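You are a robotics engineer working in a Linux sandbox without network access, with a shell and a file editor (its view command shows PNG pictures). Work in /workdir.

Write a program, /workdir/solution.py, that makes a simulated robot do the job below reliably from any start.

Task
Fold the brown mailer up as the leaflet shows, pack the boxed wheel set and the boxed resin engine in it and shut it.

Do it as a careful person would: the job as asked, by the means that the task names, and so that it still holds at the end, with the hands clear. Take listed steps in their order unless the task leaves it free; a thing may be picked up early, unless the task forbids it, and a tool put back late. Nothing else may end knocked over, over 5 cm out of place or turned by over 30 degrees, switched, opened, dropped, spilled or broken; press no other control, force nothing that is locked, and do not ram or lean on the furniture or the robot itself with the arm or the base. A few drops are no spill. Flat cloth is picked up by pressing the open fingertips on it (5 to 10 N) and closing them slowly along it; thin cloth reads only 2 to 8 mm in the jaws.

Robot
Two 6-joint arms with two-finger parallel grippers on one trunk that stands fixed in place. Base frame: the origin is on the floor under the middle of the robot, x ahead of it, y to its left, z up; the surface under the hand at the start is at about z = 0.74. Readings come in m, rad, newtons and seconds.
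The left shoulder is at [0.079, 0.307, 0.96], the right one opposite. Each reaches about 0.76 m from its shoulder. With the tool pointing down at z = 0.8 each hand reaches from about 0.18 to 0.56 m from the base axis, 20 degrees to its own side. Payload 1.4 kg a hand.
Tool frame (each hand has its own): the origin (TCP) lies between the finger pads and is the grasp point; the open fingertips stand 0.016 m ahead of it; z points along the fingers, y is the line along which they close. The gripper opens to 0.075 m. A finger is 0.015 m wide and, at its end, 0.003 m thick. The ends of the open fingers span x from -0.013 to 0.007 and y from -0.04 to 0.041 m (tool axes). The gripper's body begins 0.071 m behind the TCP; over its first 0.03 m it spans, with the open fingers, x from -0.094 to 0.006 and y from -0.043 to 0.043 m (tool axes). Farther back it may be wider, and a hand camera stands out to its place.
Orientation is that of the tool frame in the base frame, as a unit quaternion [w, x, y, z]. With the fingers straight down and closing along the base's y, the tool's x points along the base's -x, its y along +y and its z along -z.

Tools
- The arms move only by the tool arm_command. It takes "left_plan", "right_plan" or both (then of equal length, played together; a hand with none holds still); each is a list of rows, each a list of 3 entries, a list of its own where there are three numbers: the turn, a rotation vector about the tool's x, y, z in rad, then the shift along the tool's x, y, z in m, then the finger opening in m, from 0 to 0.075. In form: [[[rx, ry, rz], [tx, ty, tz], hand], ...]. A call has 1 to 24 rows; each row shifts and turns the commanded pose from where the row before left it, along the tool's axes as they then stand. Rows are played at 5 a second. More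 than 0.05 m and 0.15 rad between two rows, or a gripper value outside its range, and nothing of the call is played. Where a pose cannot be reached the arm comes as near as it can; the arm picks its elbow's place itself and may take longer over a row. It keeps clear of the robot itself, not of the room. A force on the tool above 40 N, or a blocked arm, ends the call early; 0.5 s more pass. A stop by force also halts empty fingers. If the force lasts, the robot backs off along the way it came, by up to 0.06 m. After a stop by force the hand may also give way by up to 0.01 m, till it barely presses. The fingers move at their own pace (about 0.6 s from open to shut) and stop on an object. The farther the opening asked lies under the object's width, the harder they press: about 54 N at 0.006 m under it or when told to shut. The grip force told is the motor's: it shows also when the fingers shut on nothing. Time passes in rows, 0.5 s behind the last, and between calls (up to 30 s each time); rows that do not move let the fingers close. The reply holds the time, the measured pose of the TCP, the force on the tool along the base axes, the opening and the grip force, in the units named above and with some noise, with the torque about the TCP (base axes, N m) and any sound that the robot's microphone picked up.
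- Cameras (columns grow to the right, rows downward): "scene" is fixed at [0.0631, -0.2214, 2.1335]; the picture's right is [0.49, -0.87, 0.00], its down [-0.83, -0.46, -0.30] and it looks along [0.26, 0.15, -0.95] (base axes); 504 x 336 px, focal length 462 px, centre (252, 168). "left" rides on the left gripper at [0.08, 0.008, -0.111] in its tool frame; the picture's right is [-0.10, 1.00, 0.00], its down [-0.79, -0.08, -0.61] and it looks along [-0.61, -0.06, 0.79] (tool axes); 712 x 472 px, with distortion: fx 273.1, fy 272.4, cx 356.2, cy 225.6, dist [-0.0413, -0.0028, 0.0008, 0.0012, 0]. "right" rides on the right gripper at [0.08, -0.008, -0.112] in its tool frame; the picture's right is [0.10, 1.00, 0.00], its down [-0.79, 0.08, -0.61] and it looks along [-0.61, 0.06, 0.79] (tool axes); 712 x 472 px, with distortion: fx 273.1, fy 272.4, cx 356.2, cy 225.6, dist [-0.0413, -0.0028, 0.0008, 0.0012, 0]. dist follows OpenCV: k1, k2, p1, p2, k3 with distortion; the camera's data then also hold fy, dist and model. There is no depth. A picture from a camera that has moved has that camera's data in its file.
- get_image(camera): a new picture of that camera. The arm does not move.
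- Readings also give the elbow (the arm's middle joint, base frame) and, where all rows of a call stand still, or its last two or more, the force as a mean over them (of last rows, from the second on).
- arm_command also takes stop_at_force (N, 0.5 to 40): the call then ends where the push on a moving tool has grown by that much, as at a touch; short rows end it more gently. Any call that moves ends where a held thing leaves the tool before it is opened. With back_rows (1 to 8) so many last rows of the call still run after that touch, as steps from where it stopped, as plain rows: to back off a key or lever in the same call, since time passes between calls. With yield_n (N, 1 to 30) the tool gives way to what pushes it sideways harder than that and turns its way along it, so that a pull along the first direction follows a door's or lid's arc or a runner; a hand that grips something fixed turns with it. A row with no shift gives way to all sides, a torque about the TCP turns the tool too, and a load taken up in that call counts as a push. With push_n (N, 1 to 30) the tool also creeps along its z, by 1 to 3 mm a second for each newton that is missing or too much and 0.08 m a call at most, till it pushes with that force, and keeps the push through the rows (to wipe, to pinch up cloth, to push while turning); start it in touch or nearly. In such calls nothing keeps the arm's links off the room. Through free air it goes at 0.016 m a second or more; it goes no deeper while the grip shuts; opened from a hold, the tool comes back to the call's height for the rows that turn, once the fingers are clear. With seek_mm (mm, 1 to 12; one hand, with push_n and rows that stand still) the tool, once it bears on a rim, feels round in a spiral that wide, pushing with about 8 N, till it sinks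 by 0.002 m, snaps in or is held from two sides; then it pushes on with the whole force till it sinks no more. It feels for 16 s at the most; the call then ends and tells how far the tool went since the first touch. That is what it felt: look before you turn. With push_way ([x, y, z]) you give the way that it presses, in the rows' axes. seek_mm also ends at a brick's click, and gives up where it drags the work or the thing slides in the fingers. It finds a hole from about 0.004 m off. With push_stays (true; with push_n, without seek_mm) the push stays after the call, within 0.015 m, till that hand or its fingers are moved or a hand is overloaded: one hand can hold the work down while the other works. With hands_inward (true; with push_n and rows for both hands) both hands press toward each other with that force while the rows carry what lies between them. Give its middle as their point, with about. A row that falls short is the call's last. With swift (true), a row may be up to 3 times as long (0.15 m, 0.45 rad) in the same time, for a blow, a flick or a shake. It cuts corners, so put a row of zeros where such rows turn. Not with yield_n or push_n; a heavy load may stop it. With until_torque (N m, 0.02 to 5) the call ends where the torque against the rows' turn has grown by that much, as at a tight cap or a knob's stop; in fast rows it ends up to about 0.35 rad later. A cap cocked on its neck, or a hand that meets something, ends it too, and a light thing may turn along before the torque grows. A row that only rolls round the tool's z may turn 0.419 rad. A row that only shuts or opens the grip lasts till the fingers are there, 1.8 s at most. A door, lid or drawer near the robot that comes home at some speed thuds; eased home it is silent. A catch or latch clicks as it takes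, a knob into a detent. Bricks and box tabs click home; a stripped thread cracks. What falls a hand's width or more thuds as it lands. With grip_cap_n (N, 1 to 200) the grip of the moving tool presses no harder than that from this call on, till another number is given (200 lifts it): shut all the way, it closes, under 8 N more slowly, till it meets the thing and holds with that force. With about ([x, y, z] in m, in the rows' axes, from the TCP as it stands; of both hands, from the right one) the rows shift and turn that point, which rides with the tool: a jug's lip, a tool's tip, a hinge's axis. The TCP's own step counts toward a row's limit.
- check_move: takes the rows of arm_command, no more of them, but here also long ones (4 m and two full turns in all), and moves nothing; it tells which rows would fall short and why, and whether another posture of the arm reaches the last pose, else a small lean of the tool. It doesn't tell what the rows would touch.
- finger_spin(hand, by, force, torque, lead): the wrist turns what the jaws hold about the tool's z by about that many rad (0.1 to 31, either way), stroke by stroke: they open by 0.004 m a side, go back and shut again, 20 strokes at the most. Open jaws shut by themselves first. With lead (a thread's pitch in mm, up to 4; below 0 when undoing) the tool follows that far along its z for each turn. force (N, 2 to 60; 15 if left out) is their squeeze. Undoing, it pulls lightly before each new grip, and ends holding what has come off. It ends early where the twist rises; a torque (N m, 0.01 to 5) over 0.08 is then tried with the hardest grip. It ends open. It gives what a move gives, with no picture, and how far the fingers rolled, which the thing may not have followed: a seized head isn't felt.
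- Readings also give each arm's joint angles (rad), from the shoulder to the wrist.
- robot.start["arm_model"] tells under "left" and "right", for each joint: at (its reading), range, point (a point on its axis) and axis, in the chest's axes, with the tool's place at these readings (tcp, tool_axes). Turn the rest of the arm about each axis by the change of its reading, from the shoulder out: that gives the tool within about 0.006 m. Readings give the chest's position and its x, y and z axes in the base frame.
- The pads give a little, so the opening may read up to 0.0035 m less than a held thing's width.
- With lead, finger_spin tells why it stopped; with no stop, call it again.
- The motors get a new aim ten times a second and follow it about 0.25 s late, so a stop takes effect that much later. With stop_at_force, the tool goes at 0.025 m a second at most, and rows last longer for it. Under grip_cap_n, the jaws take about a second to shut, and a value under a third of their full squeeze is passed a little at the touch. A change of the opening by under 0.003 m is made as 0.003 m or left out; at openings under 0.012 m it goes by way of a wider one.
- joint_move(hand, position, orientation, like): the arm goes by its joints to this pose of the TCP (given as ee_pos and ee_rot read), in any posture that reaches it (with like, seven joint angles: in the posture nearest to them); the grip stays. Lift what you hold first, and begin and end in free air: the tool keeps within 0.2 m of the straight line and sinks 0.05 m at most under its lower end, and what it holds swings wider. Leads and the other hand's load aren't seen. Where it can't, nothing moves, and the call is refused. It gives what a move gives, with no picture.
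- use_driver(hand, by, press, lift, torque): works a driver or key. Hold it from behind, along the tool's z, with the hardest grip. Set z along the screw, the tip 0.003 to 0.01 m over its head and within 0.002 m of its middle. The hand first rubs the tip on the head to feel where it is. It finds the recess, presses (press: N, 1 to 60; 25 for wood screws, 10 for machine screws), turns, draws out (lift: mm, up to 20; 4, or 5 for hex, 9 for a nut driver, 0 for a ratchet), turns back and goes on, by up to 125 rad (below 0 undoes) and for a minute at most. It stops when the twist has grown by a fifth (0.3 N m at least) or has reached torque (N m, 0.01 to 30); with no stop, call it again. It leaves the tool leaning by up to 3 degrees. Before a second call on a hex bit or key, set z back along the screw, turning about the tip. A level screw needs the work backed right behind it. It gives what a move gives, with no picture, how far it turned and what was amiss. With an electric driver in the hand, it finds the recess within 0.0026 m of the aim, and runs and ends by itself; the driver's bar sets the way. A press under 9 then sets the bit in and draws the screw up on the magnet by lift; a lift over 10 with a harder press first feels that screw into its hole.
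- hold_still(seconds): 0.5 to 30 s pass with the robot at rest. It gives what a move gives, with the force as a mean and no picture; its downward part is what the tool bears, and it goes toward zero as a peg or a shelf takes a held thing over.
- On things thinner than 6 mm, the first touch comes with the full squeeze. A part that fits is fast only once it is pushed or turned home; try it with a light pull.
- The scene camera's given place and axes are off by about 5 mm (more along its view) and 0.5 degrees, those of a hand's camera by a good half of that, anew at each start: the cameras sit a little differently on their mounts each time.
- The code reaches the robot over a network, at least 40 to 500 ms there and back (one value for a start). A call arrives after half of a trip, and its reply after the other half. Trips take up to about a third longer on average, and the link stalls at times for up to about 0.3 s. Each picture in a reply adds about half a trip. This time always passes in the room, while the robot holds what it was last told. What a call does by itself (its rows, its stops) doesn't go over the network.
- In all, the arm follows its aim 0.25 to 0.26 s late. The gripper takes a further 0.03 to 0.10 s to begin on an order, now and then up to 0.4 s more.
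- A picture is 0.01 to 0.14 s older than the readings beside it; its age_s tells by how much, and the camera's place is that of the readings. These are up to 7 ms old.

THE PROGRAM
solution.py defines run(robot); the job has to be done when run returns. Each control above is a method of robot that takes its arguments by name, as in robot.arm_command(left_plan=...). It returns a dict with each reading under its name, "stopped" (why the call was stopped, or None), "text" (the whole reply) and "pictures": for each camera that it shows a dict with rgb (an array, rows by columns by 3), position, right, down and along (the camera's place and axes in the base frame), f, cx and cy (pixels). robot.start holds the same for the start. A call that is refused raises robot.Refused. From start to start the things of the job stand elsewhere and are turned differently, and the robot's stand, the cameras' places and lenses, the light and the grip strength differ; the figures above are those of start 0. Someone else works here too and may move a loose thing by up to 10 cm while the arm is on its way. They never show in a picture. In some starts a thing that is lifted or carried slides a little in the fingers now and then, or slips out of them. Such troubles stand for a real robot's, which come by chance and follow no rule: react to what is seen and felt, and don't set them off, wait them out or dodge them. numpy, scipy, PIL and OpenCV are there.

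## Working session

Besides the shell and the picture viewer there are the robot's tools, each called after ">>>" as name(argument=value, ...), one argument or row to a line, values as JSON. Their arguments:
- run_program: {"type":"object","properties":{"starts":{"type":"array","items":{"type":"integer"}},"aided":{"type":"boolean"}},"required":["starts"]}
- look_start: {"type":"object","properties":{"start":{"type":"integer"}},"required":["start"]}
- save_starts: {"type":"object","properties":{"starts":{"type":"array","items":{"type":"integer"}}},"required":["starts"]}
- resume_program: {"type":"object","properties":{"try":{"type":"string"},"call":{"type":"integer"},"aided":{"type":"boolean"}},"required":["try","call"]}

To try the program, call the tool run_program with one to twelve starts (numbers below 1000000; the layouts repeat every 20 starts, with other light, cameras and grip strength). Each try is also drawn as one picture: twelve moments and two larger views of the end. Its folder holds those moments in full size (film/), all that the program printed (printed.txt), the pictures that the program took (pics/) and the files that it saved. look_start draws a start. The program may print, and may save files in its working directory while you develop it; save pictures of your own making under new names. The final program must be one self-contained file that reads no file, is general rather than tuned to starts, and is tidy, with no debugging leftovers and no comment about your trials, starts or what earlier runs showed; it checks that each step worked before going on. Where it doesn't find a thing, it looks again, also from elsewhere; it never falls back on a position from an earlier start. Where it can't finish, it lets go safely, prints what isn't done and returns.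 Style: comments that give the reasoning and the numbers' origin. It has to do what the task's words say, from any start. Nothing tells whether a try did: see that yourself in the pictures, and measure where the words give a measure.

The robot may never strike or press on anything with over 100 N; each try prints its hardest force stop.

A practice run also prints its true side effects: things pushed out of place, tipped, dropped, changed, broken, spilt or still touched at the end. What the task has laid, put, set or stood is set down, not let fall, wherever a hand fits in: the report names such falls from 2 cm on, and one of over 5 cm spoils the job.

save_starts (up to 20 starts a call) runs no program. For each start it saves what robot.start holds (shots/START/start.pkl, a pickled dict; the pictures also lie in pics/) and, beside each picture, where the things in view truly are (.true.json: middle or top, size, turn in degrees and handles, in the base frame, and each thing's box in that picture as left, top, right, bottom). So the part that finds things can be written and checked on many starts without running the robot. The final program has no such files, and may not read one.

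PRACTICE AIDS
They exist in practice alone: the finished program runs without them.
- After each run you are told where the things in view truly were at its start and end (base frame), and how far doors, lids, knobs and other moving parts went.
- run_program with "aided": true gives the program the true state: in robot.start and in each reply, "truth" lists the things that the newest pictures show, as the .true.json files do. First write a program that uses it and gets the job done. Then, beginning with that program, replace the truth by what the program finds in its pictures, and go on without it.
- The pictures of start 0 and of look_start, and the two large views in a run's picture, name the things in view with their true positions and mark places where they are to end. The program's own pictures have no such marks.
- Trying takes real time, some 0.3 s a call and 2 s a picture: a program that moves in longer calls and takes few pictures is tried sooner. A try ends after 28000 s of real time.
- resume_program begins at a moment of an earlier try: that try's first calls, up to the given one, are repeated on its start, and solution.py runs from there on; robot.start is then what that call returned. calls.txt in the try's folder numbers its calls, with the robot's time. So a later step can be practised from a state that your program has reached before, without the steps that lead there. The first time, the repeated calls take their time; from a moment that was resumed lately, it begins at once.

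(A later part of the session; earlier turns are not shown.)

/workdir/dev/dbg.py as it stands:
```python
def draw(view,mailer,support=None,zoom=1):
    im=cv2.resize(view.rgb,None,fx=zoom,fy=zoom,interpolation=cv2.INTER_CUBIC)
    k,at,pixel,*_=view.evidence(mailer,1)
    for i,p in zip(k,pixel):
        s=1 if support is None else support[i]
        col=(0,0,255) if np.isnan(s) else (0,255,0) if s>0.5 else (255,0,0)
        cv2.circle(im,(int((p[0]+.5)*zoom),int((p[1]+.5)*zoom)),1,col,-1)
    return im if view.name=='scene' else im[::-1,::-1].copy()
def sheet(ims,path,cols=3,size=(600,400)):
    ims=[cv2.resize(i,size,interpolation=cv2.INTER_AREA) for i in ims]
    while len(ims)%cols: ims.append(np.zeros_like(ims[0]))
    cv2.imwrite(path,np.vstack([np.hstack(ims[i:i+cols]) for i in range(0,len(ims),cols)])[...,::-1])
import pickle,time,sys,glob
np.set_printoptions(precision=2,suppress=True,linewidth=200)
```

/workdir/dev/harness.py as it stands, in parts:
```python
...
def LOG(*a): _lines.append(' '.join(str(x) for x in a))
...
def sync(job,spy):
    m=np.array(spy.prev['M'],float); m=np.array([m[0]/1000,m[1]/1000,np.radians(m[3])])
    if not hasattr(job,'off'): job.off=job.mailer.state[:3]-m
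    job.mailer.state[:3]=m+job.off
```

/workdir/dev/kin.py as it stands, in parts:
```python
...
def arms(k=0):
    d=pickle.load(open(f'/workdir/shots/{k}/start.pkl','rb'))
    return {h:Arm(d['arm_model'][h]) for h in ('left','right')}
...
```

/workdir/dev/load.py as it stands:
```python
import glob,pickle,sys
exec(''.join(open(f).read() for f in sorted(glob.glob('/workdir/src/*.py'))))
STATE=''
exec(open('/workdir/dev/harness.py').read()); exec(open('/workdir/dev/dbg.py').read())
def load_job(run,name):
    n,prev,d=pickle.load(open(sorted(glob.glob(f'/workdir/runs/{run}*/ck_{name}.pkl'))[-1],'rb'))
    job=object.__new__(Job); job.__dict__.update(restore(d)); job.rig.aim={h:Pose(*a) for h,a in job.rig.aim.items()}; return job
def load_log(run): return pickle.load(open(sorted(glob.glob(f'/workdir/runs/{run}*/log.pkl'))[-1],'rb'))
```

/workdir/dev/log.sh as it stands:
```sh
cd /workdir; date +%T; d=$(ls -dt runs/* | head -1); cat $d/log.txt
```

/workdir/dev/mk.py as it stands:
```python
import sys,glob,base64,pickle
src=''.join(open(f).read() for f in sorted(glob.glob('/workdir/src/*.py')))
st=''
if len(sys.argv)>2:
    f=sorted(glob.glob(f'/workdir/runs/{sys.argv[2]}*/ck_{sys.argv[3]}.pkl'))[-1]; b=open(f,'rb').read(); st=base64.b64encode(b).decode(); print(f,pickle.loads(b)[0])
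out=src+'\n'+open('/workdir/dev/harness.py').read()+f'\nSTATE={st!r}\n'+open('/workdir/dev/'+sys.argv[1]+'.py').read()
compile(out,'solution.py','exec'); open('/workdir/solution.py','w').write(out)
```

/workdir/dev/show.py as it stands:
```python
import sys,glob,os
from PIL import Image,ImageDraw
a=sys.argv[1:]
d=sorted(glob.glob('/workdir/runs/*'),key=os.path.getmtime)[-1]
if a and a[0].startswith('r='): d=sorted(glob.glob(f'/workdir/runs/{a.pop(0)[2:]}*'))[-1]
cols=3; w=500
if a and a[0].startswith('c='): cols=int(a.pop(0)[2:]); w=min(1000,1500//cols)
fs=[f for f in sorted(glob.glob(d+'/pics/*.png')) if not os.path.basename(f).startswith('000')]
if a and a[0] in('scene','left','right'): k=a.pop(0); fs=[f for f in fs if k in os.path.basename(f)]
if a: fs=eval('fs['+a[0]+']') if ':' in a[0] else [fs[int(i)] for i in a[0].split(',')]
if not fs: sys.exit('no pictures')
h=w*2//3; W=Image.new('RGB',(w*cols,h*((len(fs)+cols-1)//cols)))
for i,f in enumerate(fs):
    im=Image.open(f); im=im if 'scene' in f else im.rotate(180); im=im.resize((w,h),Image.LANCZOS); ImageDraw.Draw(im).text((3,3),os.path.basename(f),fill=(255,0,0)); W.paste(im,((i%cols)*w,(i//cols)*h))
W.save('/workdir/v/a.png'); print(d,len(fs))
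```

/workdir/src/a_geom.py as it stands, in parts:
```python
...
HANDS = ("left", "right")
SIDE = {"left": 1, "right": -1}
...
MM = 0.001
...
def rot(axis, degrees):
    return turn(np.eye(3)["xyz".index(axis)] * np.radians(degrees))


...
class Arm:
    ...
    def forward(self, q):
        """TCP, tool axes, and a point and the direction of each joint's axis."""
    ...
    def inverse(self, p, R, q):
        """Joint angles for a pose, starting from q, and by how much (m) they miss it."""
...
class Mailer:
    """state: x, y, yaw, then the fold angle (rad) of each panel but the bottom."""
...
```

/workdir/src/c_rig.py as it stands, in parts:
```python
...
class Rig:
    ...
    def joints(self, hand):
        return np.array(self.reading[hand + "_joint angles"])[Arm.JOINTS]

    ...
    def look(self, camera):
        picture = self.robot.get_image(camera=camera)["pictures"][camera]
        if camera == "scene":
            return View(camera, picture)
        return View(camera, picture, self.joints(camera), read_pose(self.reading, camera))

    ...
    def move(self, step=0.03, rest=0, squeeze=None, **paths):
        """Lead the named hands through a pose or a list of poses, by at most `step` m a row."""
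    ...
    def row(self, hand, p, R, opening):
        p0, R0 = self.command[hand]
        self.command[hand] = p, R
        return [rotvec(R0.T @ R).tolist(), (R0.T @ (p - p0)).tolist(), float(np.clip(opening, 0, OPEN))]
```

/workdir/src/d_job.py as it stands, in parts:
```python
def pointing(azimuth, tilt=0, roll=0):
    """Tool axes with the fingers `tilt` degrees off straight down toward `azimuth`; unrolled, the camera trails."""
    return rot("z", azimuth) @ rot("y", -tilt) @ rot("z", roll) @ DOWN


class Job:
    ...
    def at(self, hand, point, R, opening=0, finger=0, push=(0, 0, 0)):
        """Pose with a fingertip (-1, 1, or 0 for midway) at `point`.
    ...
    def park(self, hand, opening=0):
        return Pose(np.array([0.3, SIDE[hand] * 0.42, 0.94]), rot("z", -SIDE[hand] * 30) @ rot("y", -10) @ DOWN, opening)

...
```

>>> resume_program(
  try="021_start16",
  call=74,
  aided=true,
)

```text
start 16: the program ran to its end; ended at 213 s after 25 calls; force stops 0; side effects: swap mailer is still touched; picture: runs/024_start16/film.png
truly, at the start (base frame, m): brown mailer middle [0.39, -0.045, 0.741], turned -90.0 degrees; boxed wheel set middle [0.571, 0.189, 0.749], turned -130.0 degrees; brown mailer inside top [0.394, -0.045, 0.743], turned -90.0 degrees; boxed resin engine middle [0.573, -0.282, 0.749], turned -49.0 degrees; brown mailer right inner wall middle [0.39, -0.239, 0.741], turned to 0.0 degrees (shut 90.0, open 0.0); brown mailer right wall top middle [0.39, -0.205, 0.741], turned to 0.0 degrees (shut 90.0, open 0.0); brown mailer right front ear middle [0.303, -0.16, 0.741], turned to -0.0 degrees (shut 90.0, open 0.0); brown mailer left inner wall middle [0.389, 0.149, 0.741], turned to 0.0 degrees (shut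 90.0, open 0.0); folded blue t-shirt middle [0.56, 0.653, 0.771], turned -89.0 degrees; brown mailer right outer wall middle [0.39, -0.17, 0.741], turned to -0.0 degrees (shut 90.0, open 0.0); folded blue t-shirt middle [0.563, 0.657, 0.75], turned -91.0 degrees; brown mailer left wall top middle [0.389, 0.115, 0.741], turned to 0.0 degrees (shut 90.0, open 0.0)
truly, at the end (base frame, m): brown mailer middle [0.39, -0.049, 0.741], turned -88.0 degrees; boxed wheel set middle [0.571, 0.189, 0.749], turned -130.0 degrees; brown mailer inside top [0.394, -0.048, 0.743], turned -88.0 degrees; boxed resin engine middle [0.573, -0.282, 0.749], turned -49.0 degrees; brown mailer left outer wall middle [0.385, 0.076, 0.742], turned to 0.0 degrees (shut 90.0, open 0.0); brown mailer left back ear middle [0.472, 0.07, 0.742], turned to 0.0 degrees (shut 90.0, open 0.0); brown mailer front wall middle [0.329, -0.051, 0.772], turned to 81.8 degrees (shut 90.0, open 0.0); brown mailer right front ear middle [0.333, -0.166, 0.771], turned to -0.9 degrees (shut 90.0, open 0.0); brown mailer left wall top middle [0.384, 0.111, 0.742], turned to -0.0 degrees (shut 90.0, open 0.0); brown mailer back wall middle [0.478, -0.045, 0.741], turned to 0.0 degrees (shut 90.0, open 0.0); brown mailer left front ear middle [0.325, 0.064, 0.771], turned to -0.9 degrees (shut 90.0, open 0.0); brown mailer left inner wall middle [0.383, 0.145, 0.742], turned to -0.0 degrees (shut 90.0, open 0.0); brown mailer right outer wall middle [0.395, -0.174, 0.742], turned to 0.0 degrees (shut 90.0, open 0.0); brown mailer left lid wing middle [0.561, 0.063, 0.742], turned to 0.0 degrees (shut 90.0, open 0.0); brown mailer right wall top middle [0.396, -0.208, 0.742], turned to -0.0 degrees (shut 90.0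, open 0.0); brown mailer lid middle [0.565, -0.042, 0.741], turned to -0.0 degrees (shut 90.0, open 0.0)
truly, parts that move: brown mailer right inner wall turns from 90 (shut) to 0 (open) degrees: 0 at the start, 0 to 0 on the way, -0 at the end; brown mailer right wall top turns from 90 (shut) to 0 (open) degrees: 0 at the start, 0 to 0 on the way, -0 at the end; brown mailer right front ear turns from 90 (shut) to 0 (open) degrees: -0 at the start, -9.3 to -0 on the way, -0.9 at the end; brown mailer left inner wall turns from 90 (shut) to 0 (open) degrees: 0 at the start, 0 to 0 on the way, -0 at the end; brown mailer right outer wall turns from 90 (shut) to 0 (open) degrees: -0 at the start, -0 to -0 on the way, 0 at the end; brown mailer left wall top turns from 90 (shut) to 0 (open) degrees: 0 at the start, 0 to 0 on the way, -0 at the end; brown mailer front wall turns from 90 (shut) to 0 (open) degrees: 49.8 at the start, 49.8 to 139.4 on the way, 81.8 at the end; brown mailer left front ear turns from 90 (shut) to 0 (open) degrees: 0 at the start, -9.3 to 0 on the way, -0.9 at the end
```

```bash
sh /workdir/dev/log.sh; cd /workdir; python3 dev/show.py right
```

```text
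11:21:29
75  R -62,56,3 F-3,0,9 g5.0/0 M=(382,-47,0,0,0) F=106 
76  R -61,56,3 F-4,-0,9 g5.6/2 F=120 
77  R -127,55,22|-61,55,2 F2,0,8 g69.4/0 M=(382,-47,1,0,0) F=65 
78  R -66,57,3 F-4,1,8 g5.3/0 M=(378,-48,0,0,0) F=110 
79  R -56,55,4 F-6,0,9 g5.6/3 M=(386,-46,0,0,0) F=131 
80  L 34,72,99 F-7,3,0 g0.0/43  
81  L 37,70,19 F-1,1,2 g0.0/42  
82  L 35,74,-0 F-2,0,15 g0.0/42  
83  R -123,54,21|-57,54,2 F2,-0,9 g69.7/0 F=77 
84  R -126,54,37|-95,54,37 F0,-0,0 g31.4/0  
85  R -39,55,31 F-4,1,3 g0.0/34 F=125 
86 pic right  
87  R -90,55,33 F1,-1,-0 g0.0/34 F=77 
88  R -33,55,27 F-3,2,7 g0.0/34 rfe=-3 F=136 lfe=-3 
89 pic right  
90  R -90,56,31 F2,-0,-1 g0.0/34 rfe=-1 F=79 lfe=-1 
91  R -36,51,21 F-6,2,11 g0.0/34 F=139 rfe=-8 lfe=-8 
92 pic right  
93  R -89,54,31 F0,-1,0 g0.0/34 M=(387,-47,0,0,0) rfe=-1 F=81 lfe=-1 
94  R -38,50,18 F-7,3,14 g0.0/34 F=139 rfe=-9 lfe=-9 
95 pic right  
96  R -90,55,31 F2,0,-0 g0.0/34 M=(390,-49,0,2,0) F=82 rfe=-1 lfe=-1 
97   
98   
99 pic right  
CKPT end 99
/workdir/runs/024_start16 5
```

View /workdir/v/a.png

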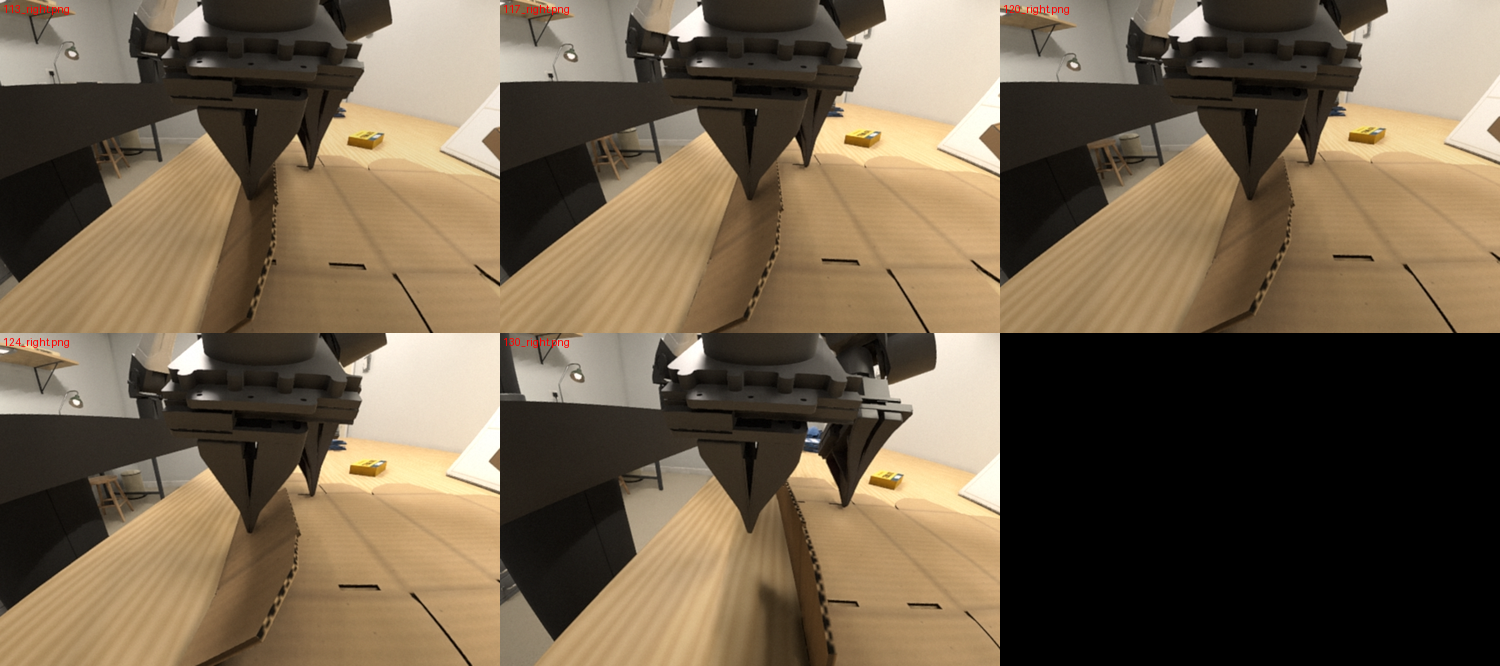

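```bash
cd /workdir; cat > dev/x1.py <<'E'
def experiment(job,spy):
    rig=job.rig; at=job.at
    spy.verbose=True
    def P(x,z,a,g,f=0,fin=1):
        return at('right',(x,55,z),rot('y',a)@pointing(-90,28),g,fin,(0,0,-f))
    def A(a,r=45): return P(-56.5-r*np.cos(np.radians(a)),r*np.sin(np.radians(a)),0,0)
    for hold in([10],[30],[30,30,30]):
        sync(job,spy); a=160
        rig.move(right=[A(b) for b in np.arange(45,a,15)]+[A(a)],step=0.01,rest=2)
        t=time.time()
        for s in hold: rig.robot.hold_still(seconds=s)
        LOG('real',time.time()-t)
        rig.move(right=[A(b) for b in np.arange(45,a,15)][::-1],step=0.015,rest=2)
    rig.robot.hold_still(seconds=30)
    # right front ear
    def E(a,r=42,z=25): return at('right',(-56.5+r*np.sin(np.radians(a)),90+r*np.cos(np.radians(a)),z),pointing(-90,28))
    rig.move(right=[P(-100,25,0,0),E(-30)]); rig.look('right')
    for a in(90,120,140,160,175):
        rig.move(right=[E(b) for b in np.arange(-15,a,15)]+[E(a)],step=0.012,rest=2)
        if a in(90,175): rig.look('right')
        rig.move(right=[E(b) for b in np.arange(15,a,15)][::-1],step=0.015,rest=2)
    rig.look('right')
    rig.move(right=E(15,42,120),left=at('left',(35,70,120),pointing(-90,40)))
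    rig.move(**{h:job.park(h) for h in HANDS})
    spy.verbose=False
    rng=np.random.default_rng(1); U=rng.uniform; out=[]; t=time.time(); job.mailer=Mailer(0,0,0)
    while len(out)<700 and time.time()-t<400:
        body=len(out)%3==0; paths={}; x=U(220,450); y=U(-60,60)
        for h in (HANDS if not body else [HANDS[len(out)%2]]):
            R=pointing(U(-140,0) if not body else U(-100,30),U(0,70),U(-120,120)); z=U(0,150); g=rng.choice([0,75])
            if body: yy=U(0,250); pts=[(370-12*i,yy,z) for i in range(22)]
            else: xx=x+U(-80,80); pts=[(xx,SIDE[h]*y+170-10*i,z) for i in range(22)]
            paths[h]=[at(h,p,R,g) for p in pts]
        qs={}; good=True
        for h in paths:
            q=rig.joints(h); qs[h]=[]
            for i,p in enumerate(paths[h]):
                q,m=rig.arms[h].inverse(p.p,p.R,q); qs[h].append(np.r_[q,m])
                if m>0.001 and i<12: good=False; break
            if not good: break
        if not good: continue
        keep=dict(rig.command)
        plans={h+'_plan':[rig.row(h,*p[:3]) for p in paths[h]] for h in paths}; rig.command=keep
        try: r=spy._r.check_move(**plans)['text']
        except Exception as x: r='EXC '+repr(x)
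        out.append((qs,{h:[tuple(p[:3]) for p in paths[h]] for h in paths},r))
    pickle.dump(out,open('keep.pkl','wb')); LOG(len(out),time.time()-t)
E
python3 dev/mk.py x1 024 end
```

```text
/workdir/runs/024_start16/ck_end.pkl 99
```

>>> resume_program(
  try="024_start16",
  call=99,
  aided=true,
)

```text
start 16: the program ran to its end; ended at 527 s after 729 calls; force stops 0; side effects: none; picture: runs/025_start16/film.png
truly, at the start (base frame, m): brown mailer middle [0.39, -0.045, 0.741], turned -90.0 degrees; boxed wheel set middle [0.571, 0.189, 0.749], turned -130.0 degrees; brown mailer inside top [0.394, -0.045, 0.743], turned -90.0 degrees; boxed resin engine middle [0.573, -0.282, 0.749], turned -49.0 degrees; brown mailer right inner wall middle [0.39, -0.239, 0.741], turned to 0.0 degrees (shut 90.0, open 0.0); brown mailer right wall top middle [0.39, -0.205, 0.741], turned to 0.0 degrees (shut 90.0, open 0.0); brown mailer right front ear middle [0.303, -0.16, 0.741], turned to -0.0 degrees (shut 90.0, open 0.0); brown mailer left inner wall middle [0.389, 0.149, 0.741], turned to 0.0 degrees (shut 90.0, open 0.0); folded blue t-shirt middle [0.56, 0.653, 0.771], turned -89.0 degrees; brown mailer right outer wall middle [0.39, -0.17, 0.741], turned to -0.0 degrees (shut 90.0, open 0.0); folded blue t-shirt middle [0.563, 0.657, 0.75], turned -91.0 degrees; brown mailer left wall top middle [0.389, 0.115, 0.741], turned to 0.0 degrees (shut 90.0, open 0.0)
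truly, at the end (base frame, m): brown mailer middle [0.402, -0.05, 0.742], turned -78.0 degrees; boxed wheel set middle [0.571, 0.189, 0.749], turned -130.0 degrees; brown mailer inside top [0.406, -0.05, 0.743], turned -78.0 degrees; boxed resin engine middle [0.573, -0.282, 0.749], turned -49.0 degrees; brown mailer right front ear middle [0.366, -0.175, 0.771], turned to 1.4 degrees (shut 90.0, open 0.0); brown mailer right inner wall middle [0.441, -0.241, 0.742], turned to 0.0 degrees (shut 90.0, open 0.0); brown mailer right wall top middle [0.434, -0.207, 0.742], turned to 0.7 degrees (shut 90.0, open 0.0); brown mailer right outer wall middle [0.427, -0.173, 0.742], turned to -0.0 degrees (shut 90.0, open 0.0); brown mailer left inner wall middle [0.363, 0.14, 0.742], turned to -0.0 degrees (shut 90.0, open 0.0); brown mailer left wall top middle [0.37, 0.106, 0.742], turned to -0.0 degrees (shut 90.0, open 0.0); folded blue t-shirt middle [0.56, 0.653, 0.771], turned -89.0 degrees; brown mailer front wall middle [0.342, -0.062, 0.772], turned to 82.3 degrees (shut 90.0, open 0.0); brown mailer right back ear middle [0.51, -0.146, 0.742], turned to 0.0 degrees (shut 90.0, open 0.0); brown mailer left front ear middle [0.319, 0.05, 0.771], turned to -0.9 degrees (shut 90.0, open 0.0); folded blue t-shirt middle [0.563, 0.657, 0.75], turned -91.0 degrees; brown mailer left outer wall middle [0.377, 0.072, 0.742], turned to 0.0 degrees (shut 90.0, open 0.0)
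truly, parts that move: brown mailer right inner wall turns from 90 (shut) to 0 (open) degrees: 0 at the start, 0 to 0 on the way, 0 at the end; brown mailer right wall top turns from 90 (shut) to 0 (open) degrees: 0 at the start, 0 to 0.7 on the way, 0.7 at the end; brown mailer right front ear turns from 90 (shut) to 0 (open) degrees: -0 at the start, -9.3 to 5.6 on the way, 1.4 at the end; brown mailer left inner wall turns from 90 (shut) to 0 (open) degrees: 0 at the start, 0 to 0 on the way, -0 at the end; brown mailer right outer wall turns from 90 (shut) to 0 (open) degrees: -0 at the start, -0.1 to -0 on the way, -0 at the end; brown mailer left wall top turns from 90 (shut) to 0 (open) degrees: 0 at the start, 0 to 0 on the way, -0 at the end; brown mailer front wall turns from 90 (shut) to 0 (open) degrees: 49.8 at the start, 49.8 to 139.4 on the way, 82.3 at the end; brown mailer left front ear turns from 90 (shut) to 0 (open) degrees: 0 at the start, -9.3 to 0 on the way, -0.9 at the end
```

```bash
sh /workdir/dev/log.sh; cd /workdir; python3 dev/show.py right; python3 - <<'E'
import pickle,glob
o=pickle.load(open(glob.glob('runs/025*/keep.pkl')[0],'rb'))
for x in o[:5]: print(x[2][:420].replace('\n',' / '))
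E
```

```text
11:36:16
100  R -32,54,25 F-5,2,8 g0.0/34 rfe=-5 F=138 lfe=-5 
101  rfe=-6 lfe=-6 
real 17.531907558441162
102  R -90,54,31 F1,0,-1 g0.0/34 rfe=-1 F=82 lfe=-1 
103  R -32,53,26 F-6,2,8 g0.0/34 F=137 rfe=-5 lfe=-5 
104  F=138 rfe=-6 lfe=-6 
real 46.82630228996277
105  R -91,54,31 F2,0,0 g0.0/34 M=(391,-49,0,2,0) rfe=-1 F=82 lfe=-1 
106  R -33,53,25 F-6,2,9 g0.0/34 F=138 rfe=-6 lfe=-6 
107  F=139 rfe=-8 lfe=-8 
108   
109   
real 150.84206295013428
110  R -90,53,31 F2,-0,-1 g0.0/34 rfe=-1 F=82 lfe=-1 
111   
112  R -80,124,24 F-2,-1,0 g0.0/34  
113 pic right  
114  R -42,103,20 F-5,3,1 g0.0/34 M=(397,-50,1,5,0) rfe=6 rt=1 F=108 
115 pic right  
116  R -51,126,24 F2,1,-0 g0.0/34 M=(397,-50,0,6,0) rfe=3 F=92 
117  R -43,83,19 F-3,3,1 g0.0/34 rfe=2 F=108 
118  R -51,126,23 F1,0,-1 g0.0/34 M=(400,-51,0,7,0) F=87 
119  R -41,66,19 F1,2,-1 g0.0/34 F=107 
120  R -50,126,22 F2,-0,-1 g0.0/34 M=(403,-53,0,9,0) F=82 
121  R -47,53,22 F2,1,0 g0.0/34 F=97 rfe=1 
122  R -49,126,23 F1,-0,-0 g0.0/34 M=(405,-53,0,10,0) rfe=2 F=82 
123  R -57,48,23 F2,0,-1 g0.0/34 F=85 rfe=1 
124 pic right  
125  R -49,126,24 F2,-1,-2 g0.0/33 M=(406,-54,0,11,0) F=82 
126 pic right  
127  L 35,70,118 F4,-1,-1 g0.0/43 R -49,128,116 F-1,0,-2 g0.0/34 M=(402,-50,1,12,0) 
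128  L -82,472,183 F-3,-1,-2 g0.0/43 R -114,363,182 F-1,-1,-1 g0.0/34  
700 186.24165391921997
CKPT end 128
/workdir/runs/025_start16 5
left hand would fall short: row 19, 20, 21, 22 (row 19: the arm would meet the robot's body; short by 0.012 m and 0.0 rad; no clear posture reaches the last pose from here)
every row is in reach
every row is in reach
right hand would fall short: row 18, 19, 20, 21, 22 (row 18: the arm would meet the robot's body; short by 0.013 m and 0.0 rad; no clear posture reaches the last pose from here)
right hand would fall short: row 1, 2, 3, 4, 5, 6, 7, 8, 9, 10, 11, 12, 13, 14, 15, 16, 17, 18, 19, 20, 21, 22 (row 1: the arm would meet the robot's body; short by 0.07 m and 0.279 rad; another posture of the arm reaches the last pose)
```

```bash
cd /workdir; cat > dev/fitkeep.py <<'E'
exec(open('/workdir/dev/load.py').read())
from scipy.optimize import least_squares
import collections
job=load_job('011','cal'); arms=job.rig.arms
o=pickle.load(open(glob.glob('runs/025*/keep.pkl')[0],'rb'))
def frames(h,q):
    p,R,P,A=arms[h].forward(q); return p,R,P,A
body=[];pair=[];free=[];cnt=collections.Counter()
for qs,paths,t in o:
    ms=[(int(a),b) for a,b in re.findall(r'\(row (\d+): ([^;]*);',t)]
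    if not ms:
        cnt['ok']+=1; continue
    n,why=min(ms); cnt[why,n>1]+=1
    if n==1 or any(qs[h][n-1][6]>0.001 for h in qs): continue
    q={h:(qs[h][n-1][:6]+qs[h][n-2][:6])/2 for h in qs}
    if 'body' in why and len(q)==1: body.append(q)
    if 'other arm' in why and len(q)==2: pair.append(q)
print(cnt,len(body),len(pair)); pickle.dump((body,pair),open('dev/keep.pkl','wb'))
for q in pair[:0]: pass
E
python3 dev/fitkeep.py
```

```text
Counter({'ok': 253, ("the arm would meet the robot's body", True): 216, ('the arm would meet the other arm', True): 144, ("the arm would meet the robot's body", False): 58, ('joint 6 at its end (1 is at the shoulder)', True): 15, ('joint 4 at its end (1 is at the shoulder)', True): 9, ("the arm can't take that pose from this posture", True): 4, ('joint 3 at its end (1 is at the shoulder)', True): 1}) 214 143
```

```bash
cd /workdir; cat > dev/keepmodel.py <<'E'
TOOLS=np.array([[0,0,0],[-25,0,-40],[-15,25,-85],[-15,-25,-85],[-75,25,-85],[-75,-25,-85],[85,0,-120],[40,0,-125],[-44,0,-125],[-44,0,-170]])*MM
def spheres(arm,q,tools=TOOLS):
    p,R,P,A=arm.forward(q)
    w=p+R@[-0.044,0,-0.167]; j4=P[3]+A[3]*((w-P[3])@A[3]); el=P[2]+A[2]*((w-P[2])@A[2]); sh=P[1]
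    return np.vstack([p+tools@R.T,w+A[4]*0.07,j4+A[3]*0.015,j4-A[3]*0.015]+[j4+(el-j4)*s for s in(0.25,0.5,0.75,1)])
E
cat >> dev/fitkeep.py <<'E'
exec(open('dev/keepmodel.py').read())
n=17
def gaps(z,B,Pr):
    r=z[:n]; tools=TOOLS+z[n:n+30].reshape(10,3); bx,z0,z1,tx,ty=z[n+30:]
    out=[];who=[]
    for (S,R) in B:
        S=S.copy(); S[:10]+=(tools-TOOLS)@R.T
        d1=np.hypot(np.maximum(S[:,0]-bx,0),np.maximum(np.maximum(z0-S[:,2],S[:,2]-z1),0))-r
        d2=np.hypot(np.maximum(S[:,0]-tx,0),np.maximum(np.abs(S[:,1])-ty,0))-r; d2[13:]=1
        d=np.r_[d1,d2]; out.append(d.min()); who.append(d.argmin())
    for (a,Ra),(b,Rb) in Pr:
        a=a.copy(); b=b.copy(); a[:10]+=(tools-TOOLS)@Ra.T; b[:10]+=(tools-TOOLS)@Rb.T
        d=np.linalg.norm(a[:,None]-b,axis=2)-r[:,None]-r; out.append(d.min()); who.append(tuple(sorted(map(int,np.unravel_index(d.argmin(),d.shape)))))
    return np.array(out),who
f=lambda h,q:(spheres(arms[h],q),arms[h].forward(q)[1])
B=[f(*list(q.items())[0]) for q in body]; Pr=[[f(h,q[h]) for h in HANDS] for q in pair]
z0=np.r_[np.array([25,35,40,40,40,40,45,25,45,45,45,45,45,40,40,40,45])*MM,np.zeros(30),0.12,0.83,0.9,0.0,0.1]
res=least_squares(lambda z:np.r_[gaps(z,B,Pr)[0]*200,(z-z0)*np.r_[[50]*n,[70]*30,[5]*5]],z0,loss='soft_l1',diff_step=None)
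g,who=gaps(res.x,B,Pr); z=res.x
print(z[:n]*1000); print((TOOLS+z[n:n+30].reshape(10,3)).T*1000); print(z[n+30:])
print(np.percentile(g[:len(B)]*1000,[2,16,50,84,98]),np.percentile(g[len(B):]*1000,[2,16,50,84,98])); print(collections.Counter(map(str,who)).most_common(20))
pickle.dump(z,open('dev/keepfit.pkl','wb'))
E
python3 dev/fitkeep.py | tail -8
```

```text
Counter({'ok': 253, ("the arm would meet the robot's body", True): 216, ('the arm would meet the other arm', True): 144, ("the arm would meet the robot's body", False): 58, ('joint 6 at its end (1 is at the shoulder)', True): 15, ('joint 4 at its end (1 is at the shoulder)', True): 9, ("the arm can't take that pose from this posture", True): 4, ('joint 3 at its end (1 is at the shoulder)', True): 1}) 214 143
[ 0.7  17.76 12.47 13.83 14.11 16.94  0.76  9.32 21.14 38.99 31.25 42.71 32.26 30.94 38.39 40.   99.31]
[[  82.35  -39.16  -25.61   -1.93  -94.21  -97.83  174.19   41.69  -69.47  -55.14]
 [   5.85   -3.01   51.82  -43.72   37.43  -32.94   10.6    -9.77    8.05   -2.82]
 [  45.59  -16.06  -82.73  -83.66  -99.24  -86.96 -118.26 -124.46 -136.91 -180.86]]
[ 0.14  0.74  0.88 -0.05  0.09]
[-16.42  -2.41  -0.76   1.84  18.49] [-14.71  -7.64   0.37  10.9   30.3 ]
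[('6', 81), ('0', 52), ('3', 20), ('2', 16), ('1', 14), ('(10, 11)', 12), ('10', 9), ('5', 9), ('(4, 9)', 7), ('(4, 10)', 7), ('9', 6), ('(1, 5)', 6), ('(1, 4)', 6), ('(1, 1)', 6), ('(1, 2)', 5), ('(1, 3)', 5), ('(3, 5)', 5), ('4', 4), ('(5, 11)', 4), ('(5, 10)', 4)]
```

```bash
cd /workdir; ls; ls runs | tail -30; wc -l src/* dev/*.py
```

```text
dev
pics
runs
shots
solution.py
src
start0
v
002_start0
003_start16
004_start16
005_start12
005_start15
005_start3
005_start5
006_start12
007_start12
008_start12
009_start12
010_start12
011_start16
012_start16
013_start16
014_start16
015_start16
016_start16
017_start16
018_start16
019_start16
020_start16
021_start16
022_start16
023_start16
024_start16
025_start16
  251 src/a_geom.py
  241 src/b_vision.py
  113 src/c_rig.py
   50 src/d_job.py
   14 dev/dbg.py
   21 dev/e1.py
   29 dev/e2.py
   18 dev/fit1.py
   34 dev/fit2.py
   21 dev/fitk.py
   41 dev/fitkeep.py
   79 dev/harness.py
    5 dev/keepmodel.py
   43 dev/kin.py
   19 dev/layouts.py
   72 dev/lib0.py
    8 dev/load.py
    7 dev/mk.py
   65 dev/model0.py
   15 dev/show.py
   21 dev/t_cal.py
   18 dev/vis0.py
   47 dev/x1.py
 1232 total
```

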